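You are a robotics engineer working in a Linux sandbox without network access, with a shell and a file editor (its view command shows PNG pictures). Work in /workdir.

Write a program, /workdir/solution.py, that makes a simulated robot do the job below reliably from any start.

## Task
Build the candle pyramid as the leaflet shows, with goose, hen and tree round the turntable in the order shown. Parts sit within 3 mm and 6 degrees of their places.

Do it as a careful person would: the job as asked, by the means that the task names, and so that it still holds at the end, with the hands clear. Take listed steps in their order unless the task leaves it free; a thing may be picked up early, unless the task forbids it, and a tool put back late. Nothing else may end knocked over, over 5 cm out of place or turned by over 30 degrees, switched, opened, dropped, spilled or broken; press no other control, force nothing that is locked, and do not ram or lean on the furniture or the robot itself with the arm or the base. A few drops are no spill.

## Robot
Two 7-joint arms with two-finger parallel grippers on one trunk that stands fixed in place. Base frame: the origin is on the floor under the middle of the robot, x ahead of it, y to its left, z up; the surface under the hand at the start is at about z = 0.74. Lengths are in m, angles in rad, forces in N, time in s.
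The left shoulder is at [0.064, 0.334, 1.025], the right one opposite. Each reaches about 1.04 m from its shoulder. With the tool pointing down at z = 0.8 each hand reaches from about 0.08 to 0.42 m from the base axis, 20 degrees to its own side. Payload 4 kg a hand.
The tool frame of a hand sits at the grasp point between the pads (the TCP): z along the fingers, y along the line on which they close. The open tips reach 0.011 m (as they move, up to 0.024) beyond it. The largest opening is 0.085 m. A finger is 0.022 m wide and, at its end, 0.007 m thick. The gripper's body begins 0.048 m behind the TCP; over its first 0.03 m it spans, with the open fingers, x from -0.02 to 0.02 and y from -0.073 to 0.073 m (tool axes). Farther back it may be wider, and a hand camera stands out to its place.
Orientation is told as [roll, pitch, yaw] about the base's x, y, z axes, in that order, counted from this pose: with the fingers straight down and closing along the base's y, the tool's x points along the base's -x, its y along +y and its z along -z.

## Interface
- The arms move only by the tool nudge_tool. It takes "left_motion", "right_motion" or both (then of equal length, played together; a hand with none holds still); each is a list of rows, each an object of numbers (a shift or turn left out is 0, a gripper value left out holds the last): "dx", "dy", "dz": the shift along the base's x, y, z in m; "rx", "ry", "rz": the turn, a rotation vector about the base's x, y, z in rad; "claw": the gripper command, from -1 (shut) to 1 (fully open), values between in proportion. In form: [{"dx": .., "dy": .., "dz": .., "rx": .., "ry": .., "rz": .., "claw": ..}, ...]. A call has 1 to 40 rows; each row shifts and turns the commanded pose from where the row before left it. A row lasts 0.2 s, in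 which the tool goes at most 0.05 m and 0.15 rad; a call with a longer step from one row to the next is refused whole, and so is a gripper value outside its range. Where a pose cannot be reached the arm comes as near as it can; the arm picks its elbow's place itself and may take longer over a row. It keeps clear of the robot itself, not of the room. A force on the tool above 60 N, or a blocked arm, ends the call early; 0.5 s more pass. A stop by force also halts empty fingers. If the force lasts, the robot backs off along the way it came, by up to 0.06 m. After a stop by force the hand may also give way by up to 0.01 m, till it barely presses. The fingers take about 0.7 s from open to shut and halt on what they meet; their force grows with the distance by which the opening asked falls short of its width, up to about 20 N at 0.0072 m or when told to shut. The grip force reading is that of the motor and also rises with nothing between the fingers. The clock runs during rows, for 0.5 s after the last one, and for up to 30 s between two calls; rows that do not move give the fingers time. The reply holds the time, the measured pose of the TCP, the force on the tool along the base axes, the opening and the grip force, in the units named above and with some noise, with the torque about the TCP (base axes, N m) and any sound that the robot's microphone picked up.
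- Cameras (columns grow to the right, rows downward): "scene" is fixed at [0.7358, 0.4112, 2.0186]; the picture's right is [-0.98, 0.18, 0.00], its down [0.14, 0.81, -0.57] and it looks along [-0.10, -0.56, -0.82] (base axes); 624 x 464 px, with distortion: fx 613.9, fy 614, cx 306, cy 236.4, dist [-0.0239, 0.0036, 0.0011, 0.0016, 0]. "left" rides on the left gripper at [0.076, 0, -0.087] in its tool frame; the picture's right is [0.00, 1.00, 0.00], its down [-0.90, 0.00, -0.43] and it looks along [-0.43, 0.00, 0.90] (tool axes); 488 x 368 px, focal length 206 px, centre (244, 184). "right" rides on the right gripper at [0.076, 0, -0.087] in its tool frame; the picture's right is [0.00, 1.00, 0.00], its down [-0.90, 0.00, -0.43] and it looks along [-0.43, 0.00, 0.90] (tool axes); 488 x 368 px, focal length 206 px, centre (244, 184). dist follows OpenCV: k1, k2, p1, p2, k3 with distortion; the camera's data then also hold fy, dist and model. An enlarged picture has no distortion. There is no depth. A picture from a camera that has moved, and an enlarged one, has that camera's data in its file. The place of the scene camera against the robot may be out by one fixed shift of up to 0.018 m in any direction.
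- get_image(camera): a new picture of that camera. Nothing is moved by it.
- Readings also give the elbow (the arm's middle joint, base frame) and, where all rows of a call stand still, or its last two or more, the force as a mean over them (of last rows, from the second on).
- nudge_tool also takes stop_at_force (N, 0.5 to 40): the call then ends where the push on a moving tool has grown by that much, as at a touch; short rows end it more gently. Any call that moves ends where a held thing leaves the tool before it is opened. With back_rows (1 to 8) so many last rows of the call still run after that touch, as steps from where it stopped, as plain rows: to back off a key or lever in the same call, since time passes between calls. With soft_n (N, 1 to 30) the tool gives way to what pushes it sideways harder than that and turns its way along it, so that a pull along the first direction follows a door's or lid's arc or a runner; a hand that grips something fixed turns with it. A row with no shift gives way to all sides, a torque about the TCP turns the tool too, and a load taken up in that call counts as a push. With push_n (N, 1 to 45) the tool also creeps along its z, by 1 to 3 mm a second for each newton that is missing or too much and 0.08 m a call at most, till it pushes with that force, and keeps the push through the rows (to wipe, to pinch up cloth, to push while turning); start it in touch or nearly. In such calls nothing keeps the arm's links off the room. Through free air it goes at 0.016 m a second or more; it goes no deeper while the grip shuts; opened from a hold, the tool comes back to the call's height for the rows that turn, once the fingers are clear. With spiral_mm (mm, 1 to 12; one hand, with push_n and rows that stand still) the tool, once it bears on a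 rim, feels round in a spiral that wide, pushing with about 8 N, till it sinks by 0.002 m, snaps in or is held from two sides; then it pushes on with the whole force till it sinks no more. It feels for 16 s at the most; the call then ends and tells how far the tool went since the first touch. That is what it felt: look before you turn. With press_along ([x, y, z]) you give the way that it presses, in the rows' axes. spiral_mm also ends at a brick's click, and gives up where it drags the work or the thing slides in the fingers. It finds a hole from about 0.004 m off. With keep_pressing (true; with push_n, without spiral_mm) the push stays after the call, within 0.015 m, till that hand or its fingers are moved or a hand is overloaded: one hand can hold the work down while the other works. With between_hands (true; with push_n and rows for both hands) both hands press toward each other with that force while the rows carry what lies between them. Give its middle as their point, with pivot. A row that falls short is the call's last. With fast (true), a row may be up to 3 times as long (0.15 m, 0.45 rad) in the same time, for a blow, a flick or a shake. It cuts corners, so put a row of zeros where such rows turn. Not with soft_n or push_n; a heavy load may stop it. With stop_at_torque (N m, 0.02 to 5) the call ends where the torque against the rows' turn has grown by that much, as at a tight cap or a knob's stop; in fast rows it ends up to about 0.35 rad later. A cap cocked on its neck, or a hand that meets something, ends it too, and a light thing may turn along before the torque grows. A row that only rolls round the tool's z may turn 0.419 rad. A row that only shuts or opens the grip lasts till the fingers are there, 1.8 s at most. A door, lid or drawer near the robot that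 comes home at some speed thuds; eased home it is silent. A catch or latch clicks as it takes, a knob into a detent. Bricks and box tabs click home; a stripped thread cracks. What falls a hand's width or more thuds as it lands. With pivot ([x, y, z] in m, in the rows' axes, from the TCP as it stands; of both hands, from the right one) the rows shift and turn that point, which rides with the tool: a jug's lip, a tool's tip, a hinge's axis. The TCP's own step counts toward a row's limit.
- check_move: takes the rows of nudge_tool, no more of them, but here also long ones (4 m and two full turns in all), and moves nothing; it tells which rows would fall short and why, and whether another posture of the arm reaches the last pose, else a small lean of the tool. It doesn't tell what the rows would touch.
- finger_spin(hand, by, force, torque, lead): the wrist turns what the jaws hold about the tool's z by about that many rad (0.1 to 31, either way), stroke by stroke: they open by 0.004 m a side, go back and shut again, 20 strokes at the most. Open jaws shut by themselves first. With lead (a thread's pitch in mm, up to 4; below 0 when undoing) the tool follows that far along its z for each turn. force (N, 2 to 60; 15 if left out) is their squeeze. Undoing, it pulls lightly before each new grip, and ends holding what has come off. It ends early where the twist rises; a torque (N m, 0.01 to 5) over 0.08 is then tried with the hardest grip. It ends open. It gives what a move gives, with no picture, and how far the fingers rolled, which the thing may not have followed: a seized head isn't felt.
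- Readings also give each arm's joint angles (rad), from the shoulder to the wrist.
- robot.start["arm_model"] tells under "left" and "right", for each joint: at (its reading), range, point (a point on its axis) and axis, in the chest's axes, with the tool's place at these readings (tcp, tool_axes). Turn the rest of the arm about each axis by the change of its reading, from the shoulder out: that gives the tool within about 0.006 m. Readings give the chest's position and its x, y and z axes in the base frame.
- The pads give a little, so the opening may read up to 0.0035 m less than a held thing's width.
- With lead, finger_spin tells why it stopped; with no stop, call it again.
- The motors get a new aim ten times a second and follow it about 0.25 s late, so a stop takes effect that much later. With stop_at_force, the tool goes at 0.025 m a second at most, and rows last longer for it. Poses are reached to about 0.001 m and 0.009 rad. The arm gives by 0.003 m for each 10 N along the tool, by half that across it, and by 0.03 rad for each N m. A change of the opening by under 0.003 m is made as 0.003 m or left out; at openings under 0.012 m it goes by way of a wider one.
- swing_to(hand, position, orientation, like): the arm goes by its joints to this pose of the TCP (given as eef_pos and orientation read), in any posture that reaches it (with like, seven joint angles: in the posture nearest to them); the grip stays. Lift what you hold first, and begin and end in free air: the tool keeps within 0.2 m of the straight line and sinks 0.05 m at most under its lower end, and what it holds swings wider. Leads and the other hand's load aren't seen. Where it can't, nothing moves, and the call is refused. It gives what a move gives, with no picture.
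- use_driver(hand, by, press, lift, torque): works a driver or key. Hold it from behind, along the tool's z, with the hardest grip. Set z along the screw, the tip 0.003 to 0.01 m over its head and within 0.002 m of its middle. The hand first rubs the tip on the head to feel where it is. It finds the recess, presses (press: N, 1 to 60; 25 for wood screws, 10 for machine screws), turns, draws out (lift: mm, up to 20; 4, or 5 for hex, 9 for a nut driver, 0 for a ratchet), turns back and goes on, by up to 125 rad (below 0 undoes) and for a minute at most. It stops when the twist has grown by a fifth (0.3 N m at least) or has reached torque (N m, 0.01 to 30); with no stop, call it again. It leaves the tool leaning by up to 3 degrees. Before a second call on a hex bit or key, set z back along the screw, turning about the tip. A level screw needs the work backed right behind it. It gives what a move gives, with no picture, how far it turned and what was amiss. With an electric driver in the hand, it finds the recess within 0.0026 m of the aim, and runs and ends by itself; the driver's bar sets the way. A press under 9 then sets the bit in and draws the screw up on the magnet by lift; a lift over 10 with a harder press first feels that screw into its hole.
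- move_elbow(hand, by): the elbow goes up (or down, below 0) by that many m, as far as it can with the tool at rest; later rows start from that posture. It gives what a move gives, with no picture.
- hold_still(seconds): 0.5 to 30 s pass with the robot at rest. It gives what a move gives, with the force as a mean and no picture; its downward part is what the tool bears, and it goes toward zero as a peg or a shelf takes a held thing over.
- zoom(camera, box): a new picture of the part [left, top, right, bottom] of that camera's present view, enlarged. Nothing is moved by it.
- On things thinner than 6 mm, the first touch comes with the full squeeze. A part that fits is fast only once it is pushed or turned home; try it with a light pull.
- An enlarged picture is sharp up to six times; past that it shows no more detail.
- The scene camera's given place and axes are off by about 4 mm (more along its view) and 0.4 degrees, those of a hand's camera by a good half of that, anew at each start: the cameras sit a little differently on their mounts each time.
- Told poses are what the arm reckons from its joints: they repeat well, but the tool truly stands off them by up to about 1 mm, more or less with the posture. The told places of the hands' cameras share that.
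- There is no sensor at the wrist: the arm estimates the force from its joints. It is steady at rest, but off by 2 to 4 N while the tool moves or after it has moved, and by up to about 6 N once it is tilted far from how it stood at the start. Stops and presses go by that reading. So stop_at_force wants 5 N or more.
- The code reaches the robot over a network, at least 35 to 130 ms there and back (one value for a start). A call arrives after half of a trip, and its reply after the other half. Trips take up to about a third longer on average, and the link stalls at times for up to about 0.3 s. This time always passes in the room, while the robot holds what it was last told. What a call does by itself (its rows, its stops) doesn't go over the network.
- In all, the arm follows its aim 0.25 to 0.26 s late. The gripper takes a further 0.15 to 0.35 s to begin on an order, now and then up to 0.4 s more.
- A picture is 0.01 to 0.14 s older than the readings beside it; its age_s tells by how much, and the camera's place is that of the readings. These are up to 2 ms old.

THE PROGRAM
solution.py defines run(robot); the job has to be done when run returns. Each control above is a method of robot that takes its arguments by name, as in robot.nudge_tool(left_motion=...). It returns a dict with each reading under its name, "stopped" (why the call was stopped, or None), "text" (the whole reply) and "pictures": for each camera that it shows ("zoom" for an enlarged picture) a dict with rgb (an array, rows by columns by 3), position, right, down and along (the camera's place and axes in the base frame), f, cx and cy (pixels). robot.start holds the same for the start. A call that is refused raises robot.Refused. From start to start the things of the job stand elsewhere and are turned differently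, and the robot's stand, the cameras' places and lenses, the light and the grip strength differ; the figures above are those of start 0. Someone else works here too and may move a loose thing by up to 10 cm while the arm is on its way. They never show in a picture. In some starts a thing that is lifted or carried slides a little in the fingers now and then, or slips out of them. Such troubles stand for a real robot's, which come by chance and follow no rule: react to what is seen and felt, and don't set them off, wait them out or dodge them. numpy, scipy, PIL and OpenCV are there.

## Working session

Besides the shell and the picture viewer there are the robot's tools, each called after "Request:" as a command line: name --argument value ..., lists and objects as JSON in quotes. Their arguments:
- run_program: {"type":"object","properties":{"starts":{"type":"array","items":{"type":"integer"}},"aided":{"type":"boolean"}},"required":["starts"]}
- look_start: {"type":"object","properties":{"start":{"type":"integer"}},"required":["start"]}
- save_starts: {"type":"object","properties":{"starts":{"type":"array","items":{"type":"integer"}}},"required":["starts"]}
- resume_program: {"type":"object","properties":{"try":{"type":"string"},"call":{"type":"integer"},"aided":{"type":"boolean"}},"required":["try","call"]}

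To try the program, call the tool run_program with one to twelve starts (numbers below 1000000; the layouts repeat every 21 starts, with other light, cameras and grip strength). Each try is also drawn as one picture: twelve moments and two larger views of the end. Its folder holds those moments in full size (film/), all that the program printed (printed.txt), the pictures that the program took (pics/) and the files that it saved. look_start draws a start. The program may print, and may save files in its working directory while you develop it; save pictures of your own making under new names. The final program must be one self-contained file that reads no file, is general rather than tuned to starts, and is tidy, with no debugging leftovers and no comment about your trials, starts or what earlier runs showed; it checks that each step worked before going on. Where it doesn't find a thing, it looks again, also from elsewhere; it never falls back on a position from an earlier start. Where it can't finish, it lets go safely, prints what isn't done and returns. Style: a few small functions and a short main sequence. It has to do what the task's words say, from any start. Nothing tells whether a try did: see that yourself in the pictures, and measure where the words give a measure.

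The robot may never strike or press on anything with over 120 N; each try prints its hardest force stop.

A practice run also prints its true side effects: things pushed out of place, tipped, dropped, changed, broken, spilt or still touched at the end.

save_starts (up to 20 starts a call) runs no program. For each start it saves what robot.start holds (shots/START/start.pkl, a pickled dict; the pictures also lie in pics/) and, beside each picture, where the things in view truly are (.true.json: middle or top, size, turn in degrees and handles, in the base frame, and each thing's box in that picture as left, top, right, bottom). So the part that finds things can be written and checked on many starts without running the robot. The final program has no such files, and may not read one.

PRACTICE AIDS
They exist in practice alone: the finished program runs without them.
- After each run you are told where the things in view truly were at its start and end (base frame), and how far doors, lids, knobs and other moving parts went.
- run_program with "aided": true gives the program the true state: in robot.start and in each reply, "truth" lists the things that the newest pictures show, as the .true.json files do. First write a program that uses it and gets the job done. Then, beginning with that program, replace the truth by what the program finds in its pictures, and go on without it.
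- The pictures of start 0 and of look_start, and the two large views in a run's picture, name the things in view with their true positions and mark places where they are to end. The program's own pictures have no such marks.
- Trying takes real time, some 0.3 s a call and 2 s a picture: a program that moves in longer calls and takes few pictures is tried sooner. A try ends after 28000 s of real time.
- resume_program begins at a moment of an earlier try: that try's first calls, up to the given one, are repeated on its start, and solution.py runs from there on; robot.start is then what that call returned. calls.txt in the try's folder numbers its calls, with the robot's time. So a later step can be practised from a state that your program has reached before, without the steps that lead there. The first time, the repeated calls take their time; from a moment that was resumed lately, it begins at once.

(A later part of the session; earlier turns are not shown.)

```bash
cd /workdir; cat src/a_math.py src/b_solid.py src/c_shapes.py
```

```text
import functools
import itertools

import cv2
import numpy as np
from scipy.sparse.csgraph import dijkstra
from scipy.spatial import ConvexHull, cKDTree
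from scipy.spatial.transform import Rotation

MM, DEG = 1e-3, np.pi / 180
X, Y, Z = np.eye(3)

TABLE = 0.74                                        # rough height of the table's top
PIXEL_ORIGIN = 0.5                                  # told centres count from the first pixel's corner
EDGE_FLOOR = 0.012                                  # weakest step of log colour that counts as an edge
VIEW_SLIP = np.repeat([0.4 * MM, 0.03 * DEG], 3)    # how far a camera's pose may be out from view to view
TRAVEL_ROOM = 0.02                                  # room kept round the arm and its load on the way
GRIP_ROOM = 2.2 * MM                                # room kept round the fingers as they take or leave a part
GRIP_PLAY = 10 * MM                                 # how much wider than a part the fingers come at it
STAND_OFF = 0.055                                   # how far back from a part the hand stops to look
HOVER = 0.022                                       # how far over its seat's mouth a part is first held
PASS_COST = 2.5                                     # what passing a part from hand to hand counts for in a plan
ARMS_ROOM = 0.05                                    # room that an idle arm leaves for the working one
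HANDS_ROOM = 6 * MM                                 # room kept between the two hands


# ---------------------------------------------------------------- rigid motions

def norm(v):
    return np.linalg.norm(v, axis=-1)


def unit(v):
    return np.asarray(v, float) / np.maximum(norm(v), 1e-12)[..., None]


def pose(at=(0, 0, 0), turn=(0, 0, 0), axes=None):
    """4 x 4 poses from places and either rotation vectors or axes; takes stacks as well."""
    if axes is None:
        turn = np.array(turn, float)
        axes = Rotation.from_rotvec(turn.reshape(-1, 3)).as_matrix().reshape(turn.shape + (3,))
    T = np.zeros(np.broadcast_shapes(np.shape(at)[:-1], np.shape(axes)[:-2]) + (4, 4))
    T[..., :3, :3], T[..., :3, 3], T[..., 3, 3] = axes, at, 1
    return T


def yawed(angle):
    return pose(turn=np.multiply.outer(angle, Z))


def inv(T):
    back = np.swapaxes(T[..., :3, :3], -1, -2)
    return pose(-(back @ T[..., :3, 3:])[..., 0], axes=back)


def apply(T, points):
    return points @ np.swapaxes(T[..., :3, :3], -1, -2) + T[..., None, :3, 3]


def gap(A, B):
    """Shift and rotation vector, in base axes, that take pose A to pose B."""
    R = B[..., :3, :3] @ np.swapaxes(A[..., :3, :3], -1, -2)
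    turn = Rotation.from_matrix(R.reshape(-1, 3, 3)).as_rotvec().reshape(R.shape[:-1])
    return np.concatenate([B[..., :3, 3] - A[..., :3, 3], turn], -1)


def moved(T, step):
    """Pose T after a shift and a turn about its own origin, both in base axes."""
    return pose(T[..., :3, 3] + step[..., :3], axes=pose(turn=step[..., 3:])[..., :3, :3] @ T[..., :3, :3])


def polar(radius, degrees, z=0):
    a = np.asarray(degrees) * DEG
    return np.stack(np.broadcast_arrays(radius * np.cos(a), radius * np.sin(a), z), -1)


def grid(*axes):
    return np.stack(np.meshgrid(*axes, indexing="ij"), -1).reshape(-1, len(axes)).astype(float)


# ---------------------------------------------------------------- solids (drawn in mm, kept in m)

WOOD, RED, GREEN, YELLOW, WHITE, OTHER = range(6)


class Solid:
    """A convex piece with its faces, points along its edges and points on its skin."""

    def __init__(self, corners, colour=WOOD, spacing=2.5):
        hull = ConvexHull(np.asarray(corners, float) * MM)
        points, normals = hull.points, hull.equations[:, :3]
        self.colour, self.corners = colour, points[hull.vertices]
        self.planes = np.unique(hull.equations.round(7), axis=0)
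        self.middle = (points.min(0) + points.max(0)) / 2
        self.radius = norm(points - self.middle).max()
        a, k = np.nonzero(hull.neighbors > np.arange(len(normals))[:, None])
        b = hull.neighbors[a, k]
        bend = (normals[a] * normals[b]).sum(1)
        a, b, k, bend = (v[bend < 0.99999] for v in (a, b, k, bend))
        ends = [points[hull.simplices[a, (k + j) % 3]] for j in (1, 2)]
        self.edges = edge_points(*ends, normals[a], normals[b], bend < np.cos(35 * DEG))
        self.skin = skin_points(points[hull.simplices], normals, spacing * MM)


def edge_points(start, end, left, right, sharp):
    """Rows of place, direction, both face normals, sharpness and length, about every 2 mm."""
    count = np.ceil(norm(end - start) / (2 * MM)).astype(int)
    i = np.repeat(np.arange(len(count)), count)
    along = (np.arange(len(i)) - (np.cumsum(count) - count)[i] + 0.5) / count[i]
    run = (end - start)[i]
    return np.c_[start[i] + run * along[:, None], unit(run), left[i], right[i], sharp[i], norm(run) / count[i]]


def skin_points(triangles, normals, spacing):
    """Rows of place and normal, spread evenly over the triangles."""
    rng = np.random.default_rng(0)
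    area = norm(np.cross(triangles[:, 1] - triangles[:, 0], triangles[:, 2] - triangles[:, 0])) / 2
    i = rng.choice(len(area), int(8 * area.sum() / spacing ** 2) + 8, p=area / area.sum())
    points = (rng.dirichlet([1, 1, 1], len(i))[..., None] * triangles[i]).sum(1)
    keep = np.unique(np.round(points / spacing), axis=0, return_index=True)[1]
    return np.c_[points, normals[i]][keep]


def lathe(profile, colour=WOOD, at=(0, 0, 0), sides=24, spacing=2.5):
    """Convex pieces of a turned shape; the profile lists (radius, height) from the bottom up."""
    pieces, run = [], list(profile[:2])
    for point in list(profile[2:]) + [None]:
        (r0, z0), (r1, z1) = run[-2:]
        if point is None or (r1 - r0) * (point[1] - z1) < (z1 - z0) * (point[0] - r1) - 1e-9:
            if run[-1][1] > run[0][1]:
                rings = [polar(r, np.arange(sides) * 360 / sides, z) for r, z in run]
                pieces.append(Solid(np.vstack(rings) + at, colour, spacing))
            run = run[-1:]
        run.append(point)
    return pieces


def block(xs, ys, zs, colour=WOOD, bevel=0.0, place=np.eye(4), spacing=2.5):
    """A box between these bounds, its edges rounded by bevel."""
    low, high = np.array([xs, ys, zs], float).T
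    signs = grid(*[(-1, 1)] * 3)
    rounding = unit(np.r_[np.eye(3), list(itertools.permutations([0, 1, 3 ** 0.5]))]) * bevel
    corners = (low + high) / 2 + signs[:, None] * ((high - low) / 2 - bevel + rounding)
    return [Solid(apply(place, corners.reshape(-1, 3)), colour, spacing)]


def egg(middle, radii, colour, pitch=0):
    ball = np.vstack([polar(np.cos(a), np.arange(0, 360, 22.5), np.sin(a)) for a in np.arange(-90, 91, 22.5) * DEG])
    return [Solid(apply(pose(middle, Y * pitch * DEG), ball * radii), colour)]


def taper(start, end, radii, colour):
    way = unit(np.subtract(end, start))
    across = np.array([Y, np.cross(way, Y), way])
    rings = [polar(r, np.arange(0, 360, 30)) @ across + at for r, at in zip(radii, (start, end))]
    return [Solid(np.vstack(rings), colour)]


def rim(corners, facing=1):
    """The edge of a hole in a face that looks up (or down)."""
    start = np.asarray(corners, float) * MM
    normals = np.tile(facing * Z, (len(start), 1))
    return edge_points(start, np.roll(start, 1, 0), normals, normals, np.ones(len(start)))


def round_rim(radius, z, at=(0, 0, 0), facing=1):
    return rim(polar(radius, np.arange(0, 360, 15), z) + at, facing)


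class Shape:
    """Convex solids and hole rims that make one rigid thing."""

    def __init__(self, solids, rims=()):
        self.solids = solids
        self.corners = np.vstack([s.corners for s in solids])
        self.middle = (self.corners.min(0) + self.corners.max(0)) / 2
        self.radius = norm(self.corners - self.middle).max()
        edges = np.vstack([s.edges for s in solids] + list(rims))
        self.edges = edges[~self.contains(edges[:, :3])]
        skin = np.vstack([np.c_[s.skin, np.full(len(s.skin), s.colour)] for s in solids])
        self.skin = skin[~self.contains(skin[:, :3] + 0.2 * MM * skin[:, 3:6])]

    def contains(self, points):
        inside = np.zeros(len(points), bool)
        for s in self.solids:
            near = np.nonzero(norm(points - s.middle) < s.radius)[0]
            inside[near] |= (points[near] @ s.planes[:, :3].T + s.planes[:, 3]).max(1) < -0.05 * MM
        return inside

    def hides(self, points, eye):
        """Which points, given like the eye in the shape's own frame, lie behind it."""
        hidden = np.zeros(len(points), bool)
        reach, rays = norm(points - eye), unit(points - eye)
        for s in self.solids:
            nearest = eye + rays * np.clip(rays @ (s.middle - eye), 0, reach)[:, None]
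            i = np.nonzero((norm(nearest - s.middle) < s.radius) & ~hidden)[0]
            if len(i):
                slope = rays[i] @ s.planes[:, :3].T + 1e-12
                cut = -(s.planes[:, :3] @ eye + s.planes[:, 3] + 0.1 * MM) / slope
                enter = np.where(slope < 0, cut, 0).max(1)
                hidden[i] = np.maximum(enter, 0) < np.minimum(np.where(slope > 0, cut, 9).min(1), reach[i])
        return hidden


# ---------------------------------------------------------------- the kit (z up, origin under the middle)

THIRDS = (90, 210, 330)
SIXTHS = range(0, 360, 60)
SOCKET_CIRCLE, CUP_CIRCLE, RING_CIRCLE, HOLE_CIRCLE = 74, 94, 34, 21
BLADE_ROLL = 32


def rounded(radius, top, bevel):
    a = np.arange(0, 91, 30) * DEG
    return list(zip(radius - bevel + bevel * np.cos(a), top - bevel + bevel * np.sin(a)))


def square_rim(half, z, at):
    return np.array([[-half, -half, z], [half, -half, z], [half, half, z], [-half, half, z]]) + at


def base_shape():
    solids = lathe([(118, 0), (118, 8.5)], sides=64, spacing=4)
    solids += lathe([(116.7, 12.8), (116.7, 18.3)], RED, sides=64, spacing=4)
    solids += lathe([(114, 17.3)] + rounded(114, 30, 2), sides=64, spacing=4) + lathe([(13, 30), (13, 46)], OTHER)
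    rims = [round_rim(5.8, 46)]
    for a in THIRDS:
        socket, cup = polar(SOCKET_CIRCLE, a), polar(CUP_CIRCLE, a + 180)
        solids += lathe([(12, 30), (12, 43.8)], RED, socket)
        solids += lathe([(17, 30), (17, 31), (10.7, 31), (10.7, 48)], OTHER, cup)
        rims += [round_rim(6.7, 43.8, socket), round_rim(8.4, 48, cup)]
    return Shape(solids, rims)


def turntable_shape():
    solids = lathe([(2.7, 0), (4, 1.3), (4, 16)]) + lathe([(52, 16), (52, 22)], sides=48)
    solids += lathe([(4, 22), (4, 162.7), (2.7, 164)])
    rings = polar(RING_CIRCLE, THIRDS)
    for ring in rings:
        solids += lathe([(14.7, 22), (14.7, 26)], OTHER, ring)
    return Shape(solids, [round_rim(11.6, 26, ring) for ring in rings])


def column_shape():
    return Shape(lathe([(3.7, 0), (5, 1.4), (5, 12), (9.5, 12), (9.5, 17), (6.3, 22), (8.2, 27.5), (6.1, 36), (7.2, 50),
                        (7.7, 64), (7.4, 80), (6.4, 96), (8.2, 102), (6.3, 107), (9.5, 112), (9.5, 117.5), (5, 117.5),
                        (5, 129.6), (3.7, 131)]))


def yoke_shape():
    solids, holes = lathe([(16.2, 0), (16.2, 12)], RED), [(6.8, (0, 0, 0))]
    for a in THIRDS:
        solids += lathe([(14.9, 0), (14.9, 12)], RED, polar(SOCKET_CIRCLE, a))
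        solids += block((0, SOCKET_CIRCLE), (-9, 9), (-0.1, 12.1), RED, 1.5, yawed(a * DEG))
        holes.append((7.1, polar(SOCKET_CIRCLE, a)))
    return Shape(solids, [round_rim(r, z, at, way) for r, at in holes for z, way in ((12, 1), (0, -1))])


def hub_shape():
    solids = lathe([(12, 0), (12, 6)]) + lathe([(31, 6)] + rounded(31, 28.1, 1), sides=48)
    solids += lathe([(7.9, 28.1), (7, 32.1), (7.9, 37), (7.9, 47.1), (2, 54)], RED)
    return Shape(solids, [rim(apply(yawed(k * DEG), square_rim(4.2, 28.1, X * HOLE_CIRCLE))) for k in SIXTHS])


def vane_shape():
    outline = [(27.9, 7.9), (93, 22.8), (98.5, 20.9), (102.8, 12.4), (106, 3)]
    blade = np.array([(x, k * y, j * 1.27) for x, y in outline for k in (1, -1) for j in (1, -1)])
    return Shape(block((-4.3, 37.7), (-5.1, 5.1), (0, 10.5), bevel=1, spacing=1.5)
                 + block((-3.9, 3.9), (-3.9, 3.9), (-19, 1), bevel=0.5, spacing=1.5)
                 + [Solid(apply(pose(5 * Z, X * BLADE_ROLL * DEG), blade), spacing=2)])


def foot(stem, top):
    return lathe([(11, 0.6), (11, 5.9)], GREEN) + lathe([(stem, 5.9), (stem, top)], OTHER)


def bird_shape(colour, girth, head, tail, tail_colour):
    return Shape(foot(2.4, 14) + egg((-1, 0, 21), (14.1,) + girth, colour) + egg((9.4, 0, head), (4.2,) * 3, colour)
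                 + taper((6.9, 0, 25.4), (9.4, 0, head), (4.3, 2.6), colour)
                 + taper((-10, 0, 23.2), (-15.8, 0, tail), (6.2, 0.8), tail_colour)
                 + taper((12.4, 0, head), (16.5, 0, head - 0.6), (2, 0.7), OTHER))


def stand_shape():
    solids = block((-55, 55), (-80, 80), (0, 13.7), bevel=2, spacing=4)
    for at in grid((-30, 30), (-55, 0, 55), [0]):
        solids += lathe([(12, 13.7), (12, 27)], at=at)
    return Shape(solids)


def rack_shape():
    solids = block((-20, 60), (-160, 160), (0, 11.7), bevel=2, spacing=4)
    solids += block((31.5, 38.5), (-160, 160), (11.7, 33), bevel=1, spacing=3)
    pitches = np.arange(-2.5, 3) * 55
    for y in pitches:
        solids += block((-8.4, 8.4), (y - 8.4, y + 8.4), (11.7, 31.8), bevel=0.5)
    return Shape(solids, [rim(square_rim(4.2, 31.8, y * Y)) for y in pitches])


def tripod_shape():
    solids = []
    for a in THIRDS:
        solids += lathe([(12, 0), (12, 14)], at=polar(SOCKET_CIRCLE, a))
        solids += block((0, SOCKET_CIRCLE), (-6, 6), (0, 4), place=yawed(a * DEG))
    return Shape(solids)


SHAPES = {
    "base": base_shape(), "turntable": turntable_shape(), "column": column_shape(), "yoke": yoke_shape(),
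    "hub": hub_shape(), "vane": vane_shape(), "stand": stand_shape(), "rack": rack_shape(), "tripod": tripod_shape(),
    "candle": Shape(lathe([(6, 0), (7, 1), (7, 71), (3.4, 75)], YELLOW)),
    "goose": bird_shape(WHITE, (9.9, 8.2), 46, 27.7, WHITE),
    "hen": bird_shape(RED, (8.4, 8.7), 33.8, 29.5, OTHER),
    "tree": Shape(foot(2.7, 25) + egg((0, 0, 37), (13.4, 13.4, 13.6), GREEN)),
    "block": Shape(block((-40, 40), (-40, 40), (0, 16), bevel=2, spacing=4) + lathe([(16, 16), (16, 32)]),
                   [round_rim(5, 32)]),
    "leaflet": Shape([Solid([(x, y, z) for x, z in ((0, 0), (-3, 5), (150, 264), (155, 262), (195, 0))
                             for y in (-210, 210)], WHITE, 8)]),
}
```

```bash
cd /workdir; cat src/d_view.py src/e_fit.py src/g_arm.py src/h_path.py
```

```text
# ---------------------------------------------------------------- pictures

class Camera:
    """A camera with the correction to its told pose, as far as that is known."""

    def __init__(self, name, shift, turn):
        self.name, self.fix = name, np.eye(4)
        self.spread = np.repeat([shift, turn], 3)


class View:
    """One picture, with its camera's pose and the robot's own parts that stand in it."""

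    def __init__(self, picture, camera, body=None):
        self.rgb, self.camera, self.body = picture["rgb"], camera, body
        axes = np.array([picture[k] for k in ("right", "down", "along")]).T
        self.told = pose(picture["position"], axes=Rotation.from_matrix(axes).as_matrix())
        self.f, self.centre = picture["f"], np.array([picture["cx"], picture["cy"]]) - PIXEL_ORIGIN
        self.size = np.array(self.rgb.shape[1::-1])
        self.slip, self.cache = np.eye(4), {}

    @property
    def T(self):
        return self.slip @ self.told @ self.camera.fix

    def project(self, points):
        T = self.T
        local = (points - T[:3, 3]) @ T[:3, :3]
        depth = np.maximum(local[..., 2], 1e-3)
        return local[..., :2] / depth[..., None] * self.f + self.centre, depth

    def shows(self, pixels, border=2):
        return ((pixels > border) & (pixels < self.size - 1 - border)).all(-1)

    def smooth(self, sigma):
        """Log colour, blurred by about sigma pixels."""
        level = max(0, round(2 * np.log2(sigma / 0.8)))
        if level not in self.cache:
            image = cv2.GaussianBlur(self.rgb.astype(np.float32), (0, 0), 0.8 * 2 ** (level / 2))
            self.cache[level] = np.log(image + 90)
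        return self.cache[level]


def sample(image, pixels):
    flat = np.asarray(pixels, np.float32).reshape(-1, 2)
    padded = np.zeros(((len(flat) + 511) // 512 * 512, 2), np.float32)
    padded[:len(flat)] = flat
    values = cv2.remap(image, padded.reshape(-1, 512, 2), None, cv2.INTER_LINEAR, borderMode=cv2.BORDER_REPLICATE)
    return values.reshape((-1,) + image.shape[2:])[:len(flat)].reshape(pixels.shape[:-1] + image.shape[2:])


def in_sight(eye, points, things, body):
    """Which points can be seen from the eye, past these things and the robot's hands and links."""
    hands, middles, radii = body
    reach, rays = norm(points - eye), unit(points - eye)
    shapes = [(t.shape, t.T) for t in things] + hands
    bounds = np.array([np.r_[T[:3, :3] @ shape.middle + T[:3, 3], shape.radius] for shape, T in shapes])
    middles, radii = np.vstack([bounds[:, :3], middles]) - eye, np.r_[bounds[:, 3], radii]
    along = np.clip(rays @ middles.T, 0, reach[:, None])
    crossed = (middles ** 2).sum(1) - 2 * along * (rays @ middles.T) + along ** 2 < radii ** 2
    outside = norm(middles) > radii + 0.01
    seen = ~(crossed & outside)[:, len(shapes):].any(1)
    for (shape, T), near in zip(shapes, crossed.T):
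        if (near := near & seen).any():
            back = inv(T)
            seen[near] = ~shape.hides(apply(back, points[near]), apply(back, eye[None])[0])
    return seen


def contour(thing, view, others=(), count=300):
    """Visible points and directions of a thing's outline and sharp edges, in its own frame."""
    edges = thing.shape.edges
    to_eye = unit(apply(inv(thing.T), view.T[None, :3, 3]) - edges[:, :3])
    left, right = (edges[:, 6:9] * to_eye).sum(1), (edges[:, 9:12] * to_eye).sum(1)
    edges = edges[((left > 0) != (right > 0)) | ((edges[:, 12] > 0) & (np.maximum(left, right) > 0.1))]
    edges = edges[view.shows(view.project(apply(thing.T, edges[:, :3]))[0], 3)]
    if len(edges):
        length = np.cumsum(edges[:, 13])
        edges = edges[np.unique(np.searchsorted(length, np.linspace(0, length[-1], 2 * count, endpoint=False)))]
        edges = edges[in_sight(view.T[:3, 3], apply(thing.T, edges[:, :3]), dict.fromkeys([thing, *others]), view.body)]
    return edges[:, :6]


def edge_normals(view, points, directions):
    """Pixels of edge points, the edges' normals in the picture and the pixels' change per metre."""
    pixels, depth = view.project(points)
    run = unit(view.project(points + MM * directions)[0] - pixels)
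    normals = np.stack([-run[..., 1], run[..., 0]], -1)
    lean = -(normals * (pixels - view.centre)).sum(-1, keepdims=True)
    return pixels, normals, np.concatenate([normals * view.f, lean], -1) / depth[..., None] @ view.T[:3, :3].T


def find_edges(view, pixels, normals, reach):
    """Offsets and strengths of the three best colour edges within reach pixels along each normal."""
    step = max(0.7, reach / 12)
    offsets = np.arange(-14, 15) * step
    run = normals[:, ::-1] * [1, -1]
    line = pixels[:, None] + offsets[:, None] * normals[:, None]
    profile = sum(sample(view.smooth(step), line + k * step * run[:, None]) for k in (-3, -1.5, 0, 1.5, 3)) / 5
    change = profile[:, 2:] - profile[:, :-2]
    slope = np.hypot(change.mean(2), 2 * change.std(2))
    before, here, after = slope[:, :-2], slope[:, 1:-1], slope[:, 2:]
    peaks = np.where((here >= before) & (here > after) & (here > EDGE_FLOOR), here, 0)
    where = offsets[2:-2] + step * (before - after) / (2 * np.minimum(before - 2 * here + after, -1e-9))
    best = np.argsort(-peaks / (1 + (offsets[2:-2] / reach) ** 2), 1)[:, :3]
    return np.take_along_axis(where, best, 1), np.take_along_axis(peaks, best, 1)


# ---------------------------------------------------------------- fitting shapes to pictures

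class Thing:
    """A thing in the room and what is believed of its pose."""

    def __init__(self, kind, T):
        self.kind, self.shape, self.T = kind, SHAPES[kind], np.array(T)
        self.seat, self.match = None, 0.0


def twist_rows(points, pull, origin):
    return np.c_[pull, np.cross(points - origin, pull)]


def fit(things, views, spreads, others=(), reach=4 * MM, calibrate=False):
    """Move the things till their edges lie on the pictures' edges, and return the poses' standard errors.

    A spread tells how far a pose may be out (three shifts, three turns, base axes). Where several
    views are given each may slip a little, and with calibrate their cameras are corrected too.
    """
    cameras = list(dict.fromkeys(v.camera for v in views)) if calibrate else []
    slipping = views if len(views) > 1 else []
    items = list(things) + cameras + slipping
    column = {id(item): slice(6 * k, 6 * k + 6) for k, item in enumerate(items)}
    prior = np.concatenate(list(spreads) + [c.spread for c in cameras] + [VIEW_SLIP] * len(slipping)) ** -2.0
    total, information = np.zeros(len(prior)), np.diag(prior)
    for view in views:
        view.slip = np.eye(4)
    for stage in np.geomspace(reach, 0.7 * MM, 2 + max(1, int(2 * np.log2(reach / MM)))):
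        rows, offsets, strengths, scales = [], [], [], []
        for thing, view in itertools.product(things, views):
            edges = contour(thing, view, list(things) + list(others), 150 if stage > 1.5 * MM else 300)
            if len(edges) < 5:
                continue
            points = apply(thing.T, edges[:, :3])
            pixels, normals, pull = edge_normals(view, points, edges[:, 3:] @ thing.T[:3, :3].T)
            span = max(3.0, stage * np.median(norm(pull)))
            J, eye = np.zeros((len(points), len(prior))), view.T
            J[:, column[id(thing)]] = twist_rows(points, pull, thing.T[:3, 3])
            if slipping:
                J[:, column[id(view)]] = -twist_rows(points, pull, eye[:3, 3])
            if calibrate:
                J[:, column[id(view.camera)]] = -twist_rows(points, pull, eye[:3, 3]) @ np.kron(np.eye(2), eye[:3, :3])
            offset, strength = find_edges(view, pixels, normals, span)
            rows.append(J), offsets.append(offset), strengths.append(strength), scales.append(np.full(len(J), span))
        if not rows:
            break
        J, offsets, strengths, scales = map(np.concatenate, (rows, offsets, strengths, scales))
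        step, information = robust_step(J, offsets, strengths, scales, prior, total)
        total += step
        for thing in things:
            thing.T = moved(thing.T, step[column[id(thing)]])
        for view in slipping:
            view.slip = moved(view.T, step[column[id(view)]]) @ inv(view.T) @ view.slip
        for camera in cameras:
            camera.fix = camera.fix @ moved(np.eye(4), step[column[id(camera)]])
    for thing in things:
        thing.match = match(thing, views, list(things) + list(others))
    for view in views:
        view.slip = np.eye(4)
    return np.sqrt(np.diag(np.linalg.inv(information)))[:6 * len(things)].reshape(-1, 6)


def robust_step(J, offsets, strengths, scales, prior, total):
    """Least squares in which each point follows its likeliest edge and strays count for little."""
    step = np.zeros(len(prior))
    trust = strengths / (strengths + 3 * EDGE_FLOOR)
    for width in (0.6, 0.5, 0.4, 0.3, 0.25, 0.2):
        errors = (offsets - (J @ step)[:, None]) / (width * scales[:, None])
        weights = trust / (1 + errors ** 2) ** 2
        pick = np.arange(len(J)), weights.argmax(1)
        weight = weights[pick] / (2 * width * scales) ** 2
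        information = (J.T * weight) @ J + np.diag(prior)
        step = np.linalg.solve(information, J.T @ (weight * offsets[pick]) - prior * total)
    return step, information


def match(thing, views, others=()):
    """The share of a thing's visible edges that the pictures bear out."""
    hits = [np.zeros(12, bool)]
    for view in views:
        edges = contour(thing, view, others)
        if len(edges):
            pixels, normals, pull = edge_normals(view, apply(thing.T, edges[:, :3]), edges[:, 3:] @ thing.T[:3, :3].T)
            slack = max(1.0, 0.35 * MM * np.median(norm(pull)))
            offsets, strengths = find_edges(view, pixels, normals, 3 * slack)
            hits.append(((abs(offsets) < slack) & (strengths > 1.5 * EDGE_FLOOR)).any(1))
    return np.concatenate(hits).mean()


# ---------------------------------------------------------------- the robot's body

TOOL_DOWN = np.diag([-1.0, 1.0, -1.0])
FULL_OPENING = 0.085
HAND_CAMERA = pose((0.076, 0, -0.087), axes=np.array([[0, -0.903, -0.4297], [1, 0, 0], [0, -0.4297, 0.903]]))
BALL = unit(np.random.default_rng(1).normal(size=(300, 3)))


def finger_tip(opening):
    """How far the finger tips reach beyond the TCP."""
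    return np.sqrt(0.05715 ** 2 - (opening / 2 - 0.0049) ** 2) - 0.032


def link(start, end, radius, half_width):
    ends = np.vstack([polar(radius, np.arange(0, 360, 45))[:, :2] + at for at in (start, end)])
    return [Solid([(x, y, z) for x in (-half_width, half_width) for y, z in ends], OTHER, 4)]


@functools.cache
def hand_shape(opening_mm):
    half, tip = opening_mm / 2, finger_tip(opening_mm * MM) / MM
    solids = block((-20, 20), (-19, 19), (-80, -48), OTHER, spacing=4)
    solids += block((-30, 30), (-42, 42), (-105, -74), OTHER, 8, spacing=6)
    for side in (np.array([1, 1]), np.array([-1, 1])):
        inner, outer = np.array([half + 7.8, tip - 44.6]), np.array([half + 25.7, tip - 51])
        elbow = np.array([54.5 + 7.6 * half / 42.5, -63 - 24 * half / 42.5])
        solids += block((-11, 11), sorted(side[0] * np.array([half, half + 7])), (tip - 37.5, tip), OTHER)
        solids += link(side * (half + 7, tip - 24), side * outer, 6, 13.5) + link(side * inner, side * outer, 6, 13.5)
        solids += link(side * (12.7, -76.6), side * inner, 6, 19.5) + link(side * outer, side * elbow, 6, 13.5)
        solids += link(side * (30.6, -83), side * elbow, 6, 10)
    return Shape(solids)


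@functools.cache
def hand_points(opening_mm):
    """Places and radii of small balls on the hand's skin, close together at the finger tips."""
    shape = hand_shape(opening_mm)
    points = np.vstack([shape.corners, shape.skin[:, :3]])
    size = np.select([points[:, 2] > 0.002, points[:, 2] > -0.04], [0.003, 0.005], 0.009)
    keep = np.unique(np.c_[np.round(points / size[:, None]), size], axis=0, return_index=True)[1]
    return points[keep], 0.7 * (size[keep] - 0.003)


def whole_mm(opening):
    return 2 * round(opening / (2 * MM))


WRIST_BALLS = np.array([[0, 0, -0.115, 0.043], [0, 0, -0.145, 0.046], [0, 0, -0.175, 0.046], [0, 0, -0.21, 0.046],
                        [0.08, 0, -0.1, 0.034], [0.05, 0, -0.115, 0.025],
                        [-0.055, 0.022, -0.165, 0.028], [-0.055, -0.022, -0.165, 0.028]])


class Arm:
    """One arm: its kinematics, its latest readings and what it holds."""

    def __init__(self, start, side):
        model, chest = start["arm_model"][side], np.array(start["chest position"])
        self.side, self.limits = side, np.array(model["range"])
        self.points, self.axes = np.array(model["point"]) + chest, unit(model["axis"])
        self.home = pose(model["tcp"] + chest, axes=Rotation.from_matrix(np.transpose(model["tool_axes"])).as_matrix())
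        for j, angle in enumerate(model["at"]):
            back = pose(self.points[j], -angle * self.axes[j]) @ pose(-self.points[j])
            self.points[j:], self.axes[j:] = apply(back, self.points[j:]), self.axes[j:] @ back[:3, :3].T
            self.home = back @ self.home
        self.shoulder = np.r_[self.points[0, :2], self.points[1, 2]]
        self.lengths = np.diff(np.r_[self.points[[1, 3, 5], 2], self.home[2, 3]])
        self.camera = Camera(side, 3 * MM, 0.3 * DEG)
        self.held, self.grip, self.width = None, np.eye(4), 0.0
        self.read(start)

    def read(self, reply):
        get = lambda name: np.array(reply[f"{self.side}_{name}"])
        self.T = pose(get("eef_pos"), axes=Rotation.from_euler("xyz", get("orientation")).as_matrix() @ TOOL_DOWN)
        self.q, self.opening, self.force = get("joint angles"), float(get("gripper_width")), get("force")
        if self.held:
            self.held.T = self.T @ self.grip

    def forward(self, q):
        """Tool poses, and the joints' places and axes, for a stack of postures."""
        R, shift, places, axes = np.eye(3), np.zeros((len(q), 3)), [], []
        for point, axis, angle in zip(self.points, self.axes, q.T[:, :, None, None]):
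            places.append(R @ point + shift)
            K = np.cross(np.eye(3), axis)
            R = R @ (np.eye(3) + np.sin(angle) * K + (1 - np.cos(angle)) * K @ K)
            axes.append(R @ axis)
            shift = places[-1] - R @ point
        return pose(shift, axes=R) @ self.home, np.stack(places, 1), np.stack(axes, 1)

    def follow(self, q, T):
        """The postures next to q that put the tool at T, and whether they do within the joints' ranges."""
        q = np.broadcast_to(q, np.broadcast_shapes(q.shape, T.shape[:-2] + (7,))).reshape(-1, 7)
        for _ in range(7):
            tool, places, axes = self.forward(q)
            error = gap(tool, T)
            J = np.concatenate([np.cross(axes, tool[:, None, :3, 3] - places), axes], 2)
            step = (J @ np.linalg.solve(J.transpose(0, 2, 1) @ J + 1e-5 * np.eye(6), error[..., None]))[..., 0]
            q = q + step / np.maximum(1, norm(step) / 0.4)[:, None]
        return q, (norm(error) < 5e-4) & (self.slack(q) > 0.06)

    def slack(self, q):
        return np.minimum(q - self.limits[:, 0], self.limits[:, 1] - q).min(-1)

    def postures(self, T):
        """Rough postures for a stack of tool poses, with what each costs (infinite: out of reach)."""
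        upper, lower, hand = self.lengths
        reach = T[:, None, :3, 3] - hand * T[:, None, :3, 2] - self.shoulder
        bend = (norm(reach) ** 2 - upper ** 2 - lower ** 2) / (2 * upper * lower)
        elbow = np.arccos(np.clip(bend, -1, 1))
        lift = np.arctan2(lower * np.sin(elbow), upper + lower * bend)[..., None]
        swivel, out = np.linspace(-1.2, 1.2, 7), unit(reach)
        aside = unit(np.cross(Z, out))
        up = np.cos(swivel)[:, None] * np.cross(out, aside) + np.sin(swivel)[:, None] * aside
        z, y = np.cos(lift) * out + np.sin(lift) * up, np.cross(up, out)
        arm = np.stack([np.cross(y, z), y, z], -1)
        fore = arm @ pose(turn=elbow[..., None] * Y)[..., :3, :3]
        wrist = np.swapaxes(fore, -1, -2) @ T[:, None, :3, :3] @ self.home[:3, :3].T
        elbow = np.broadcast_to(elbow[..., None], z.shape[:2] + (1,))
        q = np.hstack([np.concatenate([zyz(arm, 1), elbow, zyz(wrist, k)], -1) for k in (1, -1)])
        q *= np.sign(self.axes.sum(1))
        cost = (0.25 * np.tile(swivel, 2) ** 2 + 6 * np.maximum(0.4 - self.slack(q), 0)
                + 2 * np.maximum(0.35 - abs(q[..., 5]), 0) + 1.5 * np.maximum(0.6 - q[..., 3], 0))
        return q, np.where((self.slack(q) > 0.12) & (q[..., 3] > 0.25), cost, np.inf)

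    def balls(self, q):
        """Middles and radii of balls that enclose the links and the wrist, for a stack of postures."""
        tool, places, _ = self.forward(q)
        runs = [(1, 3, 8), (3, 5, 7), (5, 6, 3)]
        middles = [places[:, a, None] + np.linspace(0.2 * (a == 1), 1, n, endpoint=False)[:, None]
                   * (places[:, b] - places[:, a])[:, None] for a, b, n in runs]
        radii = np.r_[np.repeat([0.065, 0.058, 0.055], [8, 7, 3]), WRIST_BALLS[:, 3]]
        return np.concatenate(middles + [apply(tool, WRIST_BALLS[:, :3])], 1), radii, tool

    def hand(self, opening=None):
        return hand_shape(whole_mm(self.opening if opening is None else opening))

    def cloud(self, q=None):
        """Points on the skin of the arm and its load."""
        middles, radii, tool = self.balls((self.q if q is None else q)[None])
        post = self.shoulder - np.outer(np.arange(0, 0.3, 0.04), Z)
        balls = np.vstack([middles[0], post])[:, None] + np.r_[radii, [0.055] * len(post)][:, None, None] * BALL
        load = [apply(tool[0] @ self.grip, self.held.shape.skin[:, :3])] if self.held else []
        return np.vstack([balls.reshape(-1, 3), apply(tool[0], self.hand().skin[:, :3])] + load)


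def body_of(arms, q=None):
    """The hands' shapes, and balls for the rest of the arms, as they stand now (or would in posture q)."""
    middles, radii, tools = zip(*[arm.balls((arm.q if q is None else q)[None]) for arm in arms])
    return [(arm.hand(), T[0]) for arm, T in zip(arms, tools)], np.hstack(middles)[0], 0.92 * np.hstack(radii)


def zyz(R, way):
    return np.stack([np.arctan2(way * R[..., 1, 2], way * R[..., 0, 2]), way * np.arccos(np.clip(R[..., 2, 2], -1, 1)),
                     np.arctan2(way * R[..., 2, 1], -way * R[..., 2, 0])], -1)


# ---------------------------------------------------------------- free space and paths

LEVERS = np.array([0.8, 0.8, 0.5, 0.6, 0.3, 0.33, 0.1])     # about how far a joint's turn of 1 rad takes the hand


class Space:
    """What an arm has to keep clear of: the table's top and a cloud of points."""

    def __init__(self, table, clouds):
        self.table, self.tree = table, cKDTree(np.vstack(clouds), balanced_tree=False)

    def clearance(self, points, radii=0.0, limit=0.03):
        """The least room round each set of points (or balls), counted up to limit."""
        far = self.tree.query(points, distance_upper_bound=limit + np.max(radii))[0]
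        return np.minimum((np.minimum(far, points[..., 2] - self.table) - radii).min(-1), limit)


class Body:
    """An arm with a given opening and load, thinned out for checking paths."""

    def __init__(self, arm, space, opening=None, load=None):
        self.arm, self.space = arm, space
        points = arm.hand(opening).skin[:, :3]
        if load is not None:
            points = np.vstack([points, load])
        self.points = points[np.unique(np.round(points / 0.012), axis=0, return_index=True)[1]]

    def room(self, q, limit=0.03):
        middles, radii, tool = self.arm.balls(q)
        return np.minimum(self.space.clearance(middles, radii, limit),
                          self.space.clearance(apply(tool, self.points), 4 * MM, limit))

    def waypoints(self, ends, rng):
        """Postures drawn back from either end, the same with the other end's wrist, and blends of them."""
        steps = [[0, 0, 0.04], [0, 0, 0.1], [0, 0, 0.18], [-0.05, 0, 0.04], [-0.1, 0, 0.1], [-0.15, 0, 0.2]]
        nodes = []
        for q, far, T in zip(ends, ends[::-1], self.arm.forward(ends)[0]):
            out = unit((T[:3, 3] - self.arm.shoulder) * [1, 1, 0])
            tools = np.vstack([pose(np.array(steps) @ [out, np.cross(Z, out), Z]) @ T, T @ pose(np.outer((-0.04, -0.1), Z))])
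            drawn, ok = self.arm.follow(q, tools)
            drawn = np.vstack([drawn[ok], q - np.outer((0.2, 0.45, 0.8), np.eye(7)[1])])
            nodes += [drawn, np.where(np.arange(7) < 4, drawn, far)]
        nodes = np.vstack(nodes)
        a, b = rng.choice(nodes, (2, 50))
        blends = a + rng.uniform(0, 1, (50, 1)) * (b - a) + rng.normal(size=a.shape) * rng.uniform(0, 0.4, (50, 1))
        return np.vstack([nodes, blends])

    def path(self, start, goal):
        """Postures that lead from start to goal by straight swings, or None."""
        rng, ends = np.random.default_rng(0), np.array([start, goal])
        margins = self.room(ends) - 2 * MM

        def free(q):
            need = np.minimum((margins + 0.04 * abs(q[:, None] - ends) @ LEVERS).min(1), TRAVEL_ROOM)
            return (self.room(q) >= need) & (self.arm.slack(q) > min(0.1, *self.arm.slack(ends)) - 0.01)

        def passable(a, b):
            q = np.linspace(a, b, int(abs(b - a) @ LEVERS / 0.025) + 5)
            return all(free(q[k::4]).all() for k in (1, 3, 2, 0))

        if passable(start, goal):
            return [goal]
        nodes, known = ends, {(0, 1): False}
        for _ in range(3):
            fresh = self.waypoints(ends, rng)[0 if nodes is ends else -50:]
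            nodes = np.vstack([nodes, fresh[free(fresh)]])
            cost = abs(nodes[:, None] - nodes).max(2) + 0.2 * norm(nodes[:, None] - nodes) + 0.5
            for _ in range(120):
                for (a, b), ok in known.items():
                    cost[a, b] = cost[b, a] = cost[a, b] if ok else np.inf
                total, before = dijkstra(cost, indices=0, return_predecessors=True)
                if np.isinf(total[1]):
                    break
                route = [1]
                while route[0]:
                    route.insert(0, before[route[0]])
                for edge in zip(route, route[1:]):
                    if not known.setdefault(edge, known.get(edge) or passable(*nodes[list(edge)])):
                        break
                else:
                    return list(nodes[route[1:]])
        return None
```

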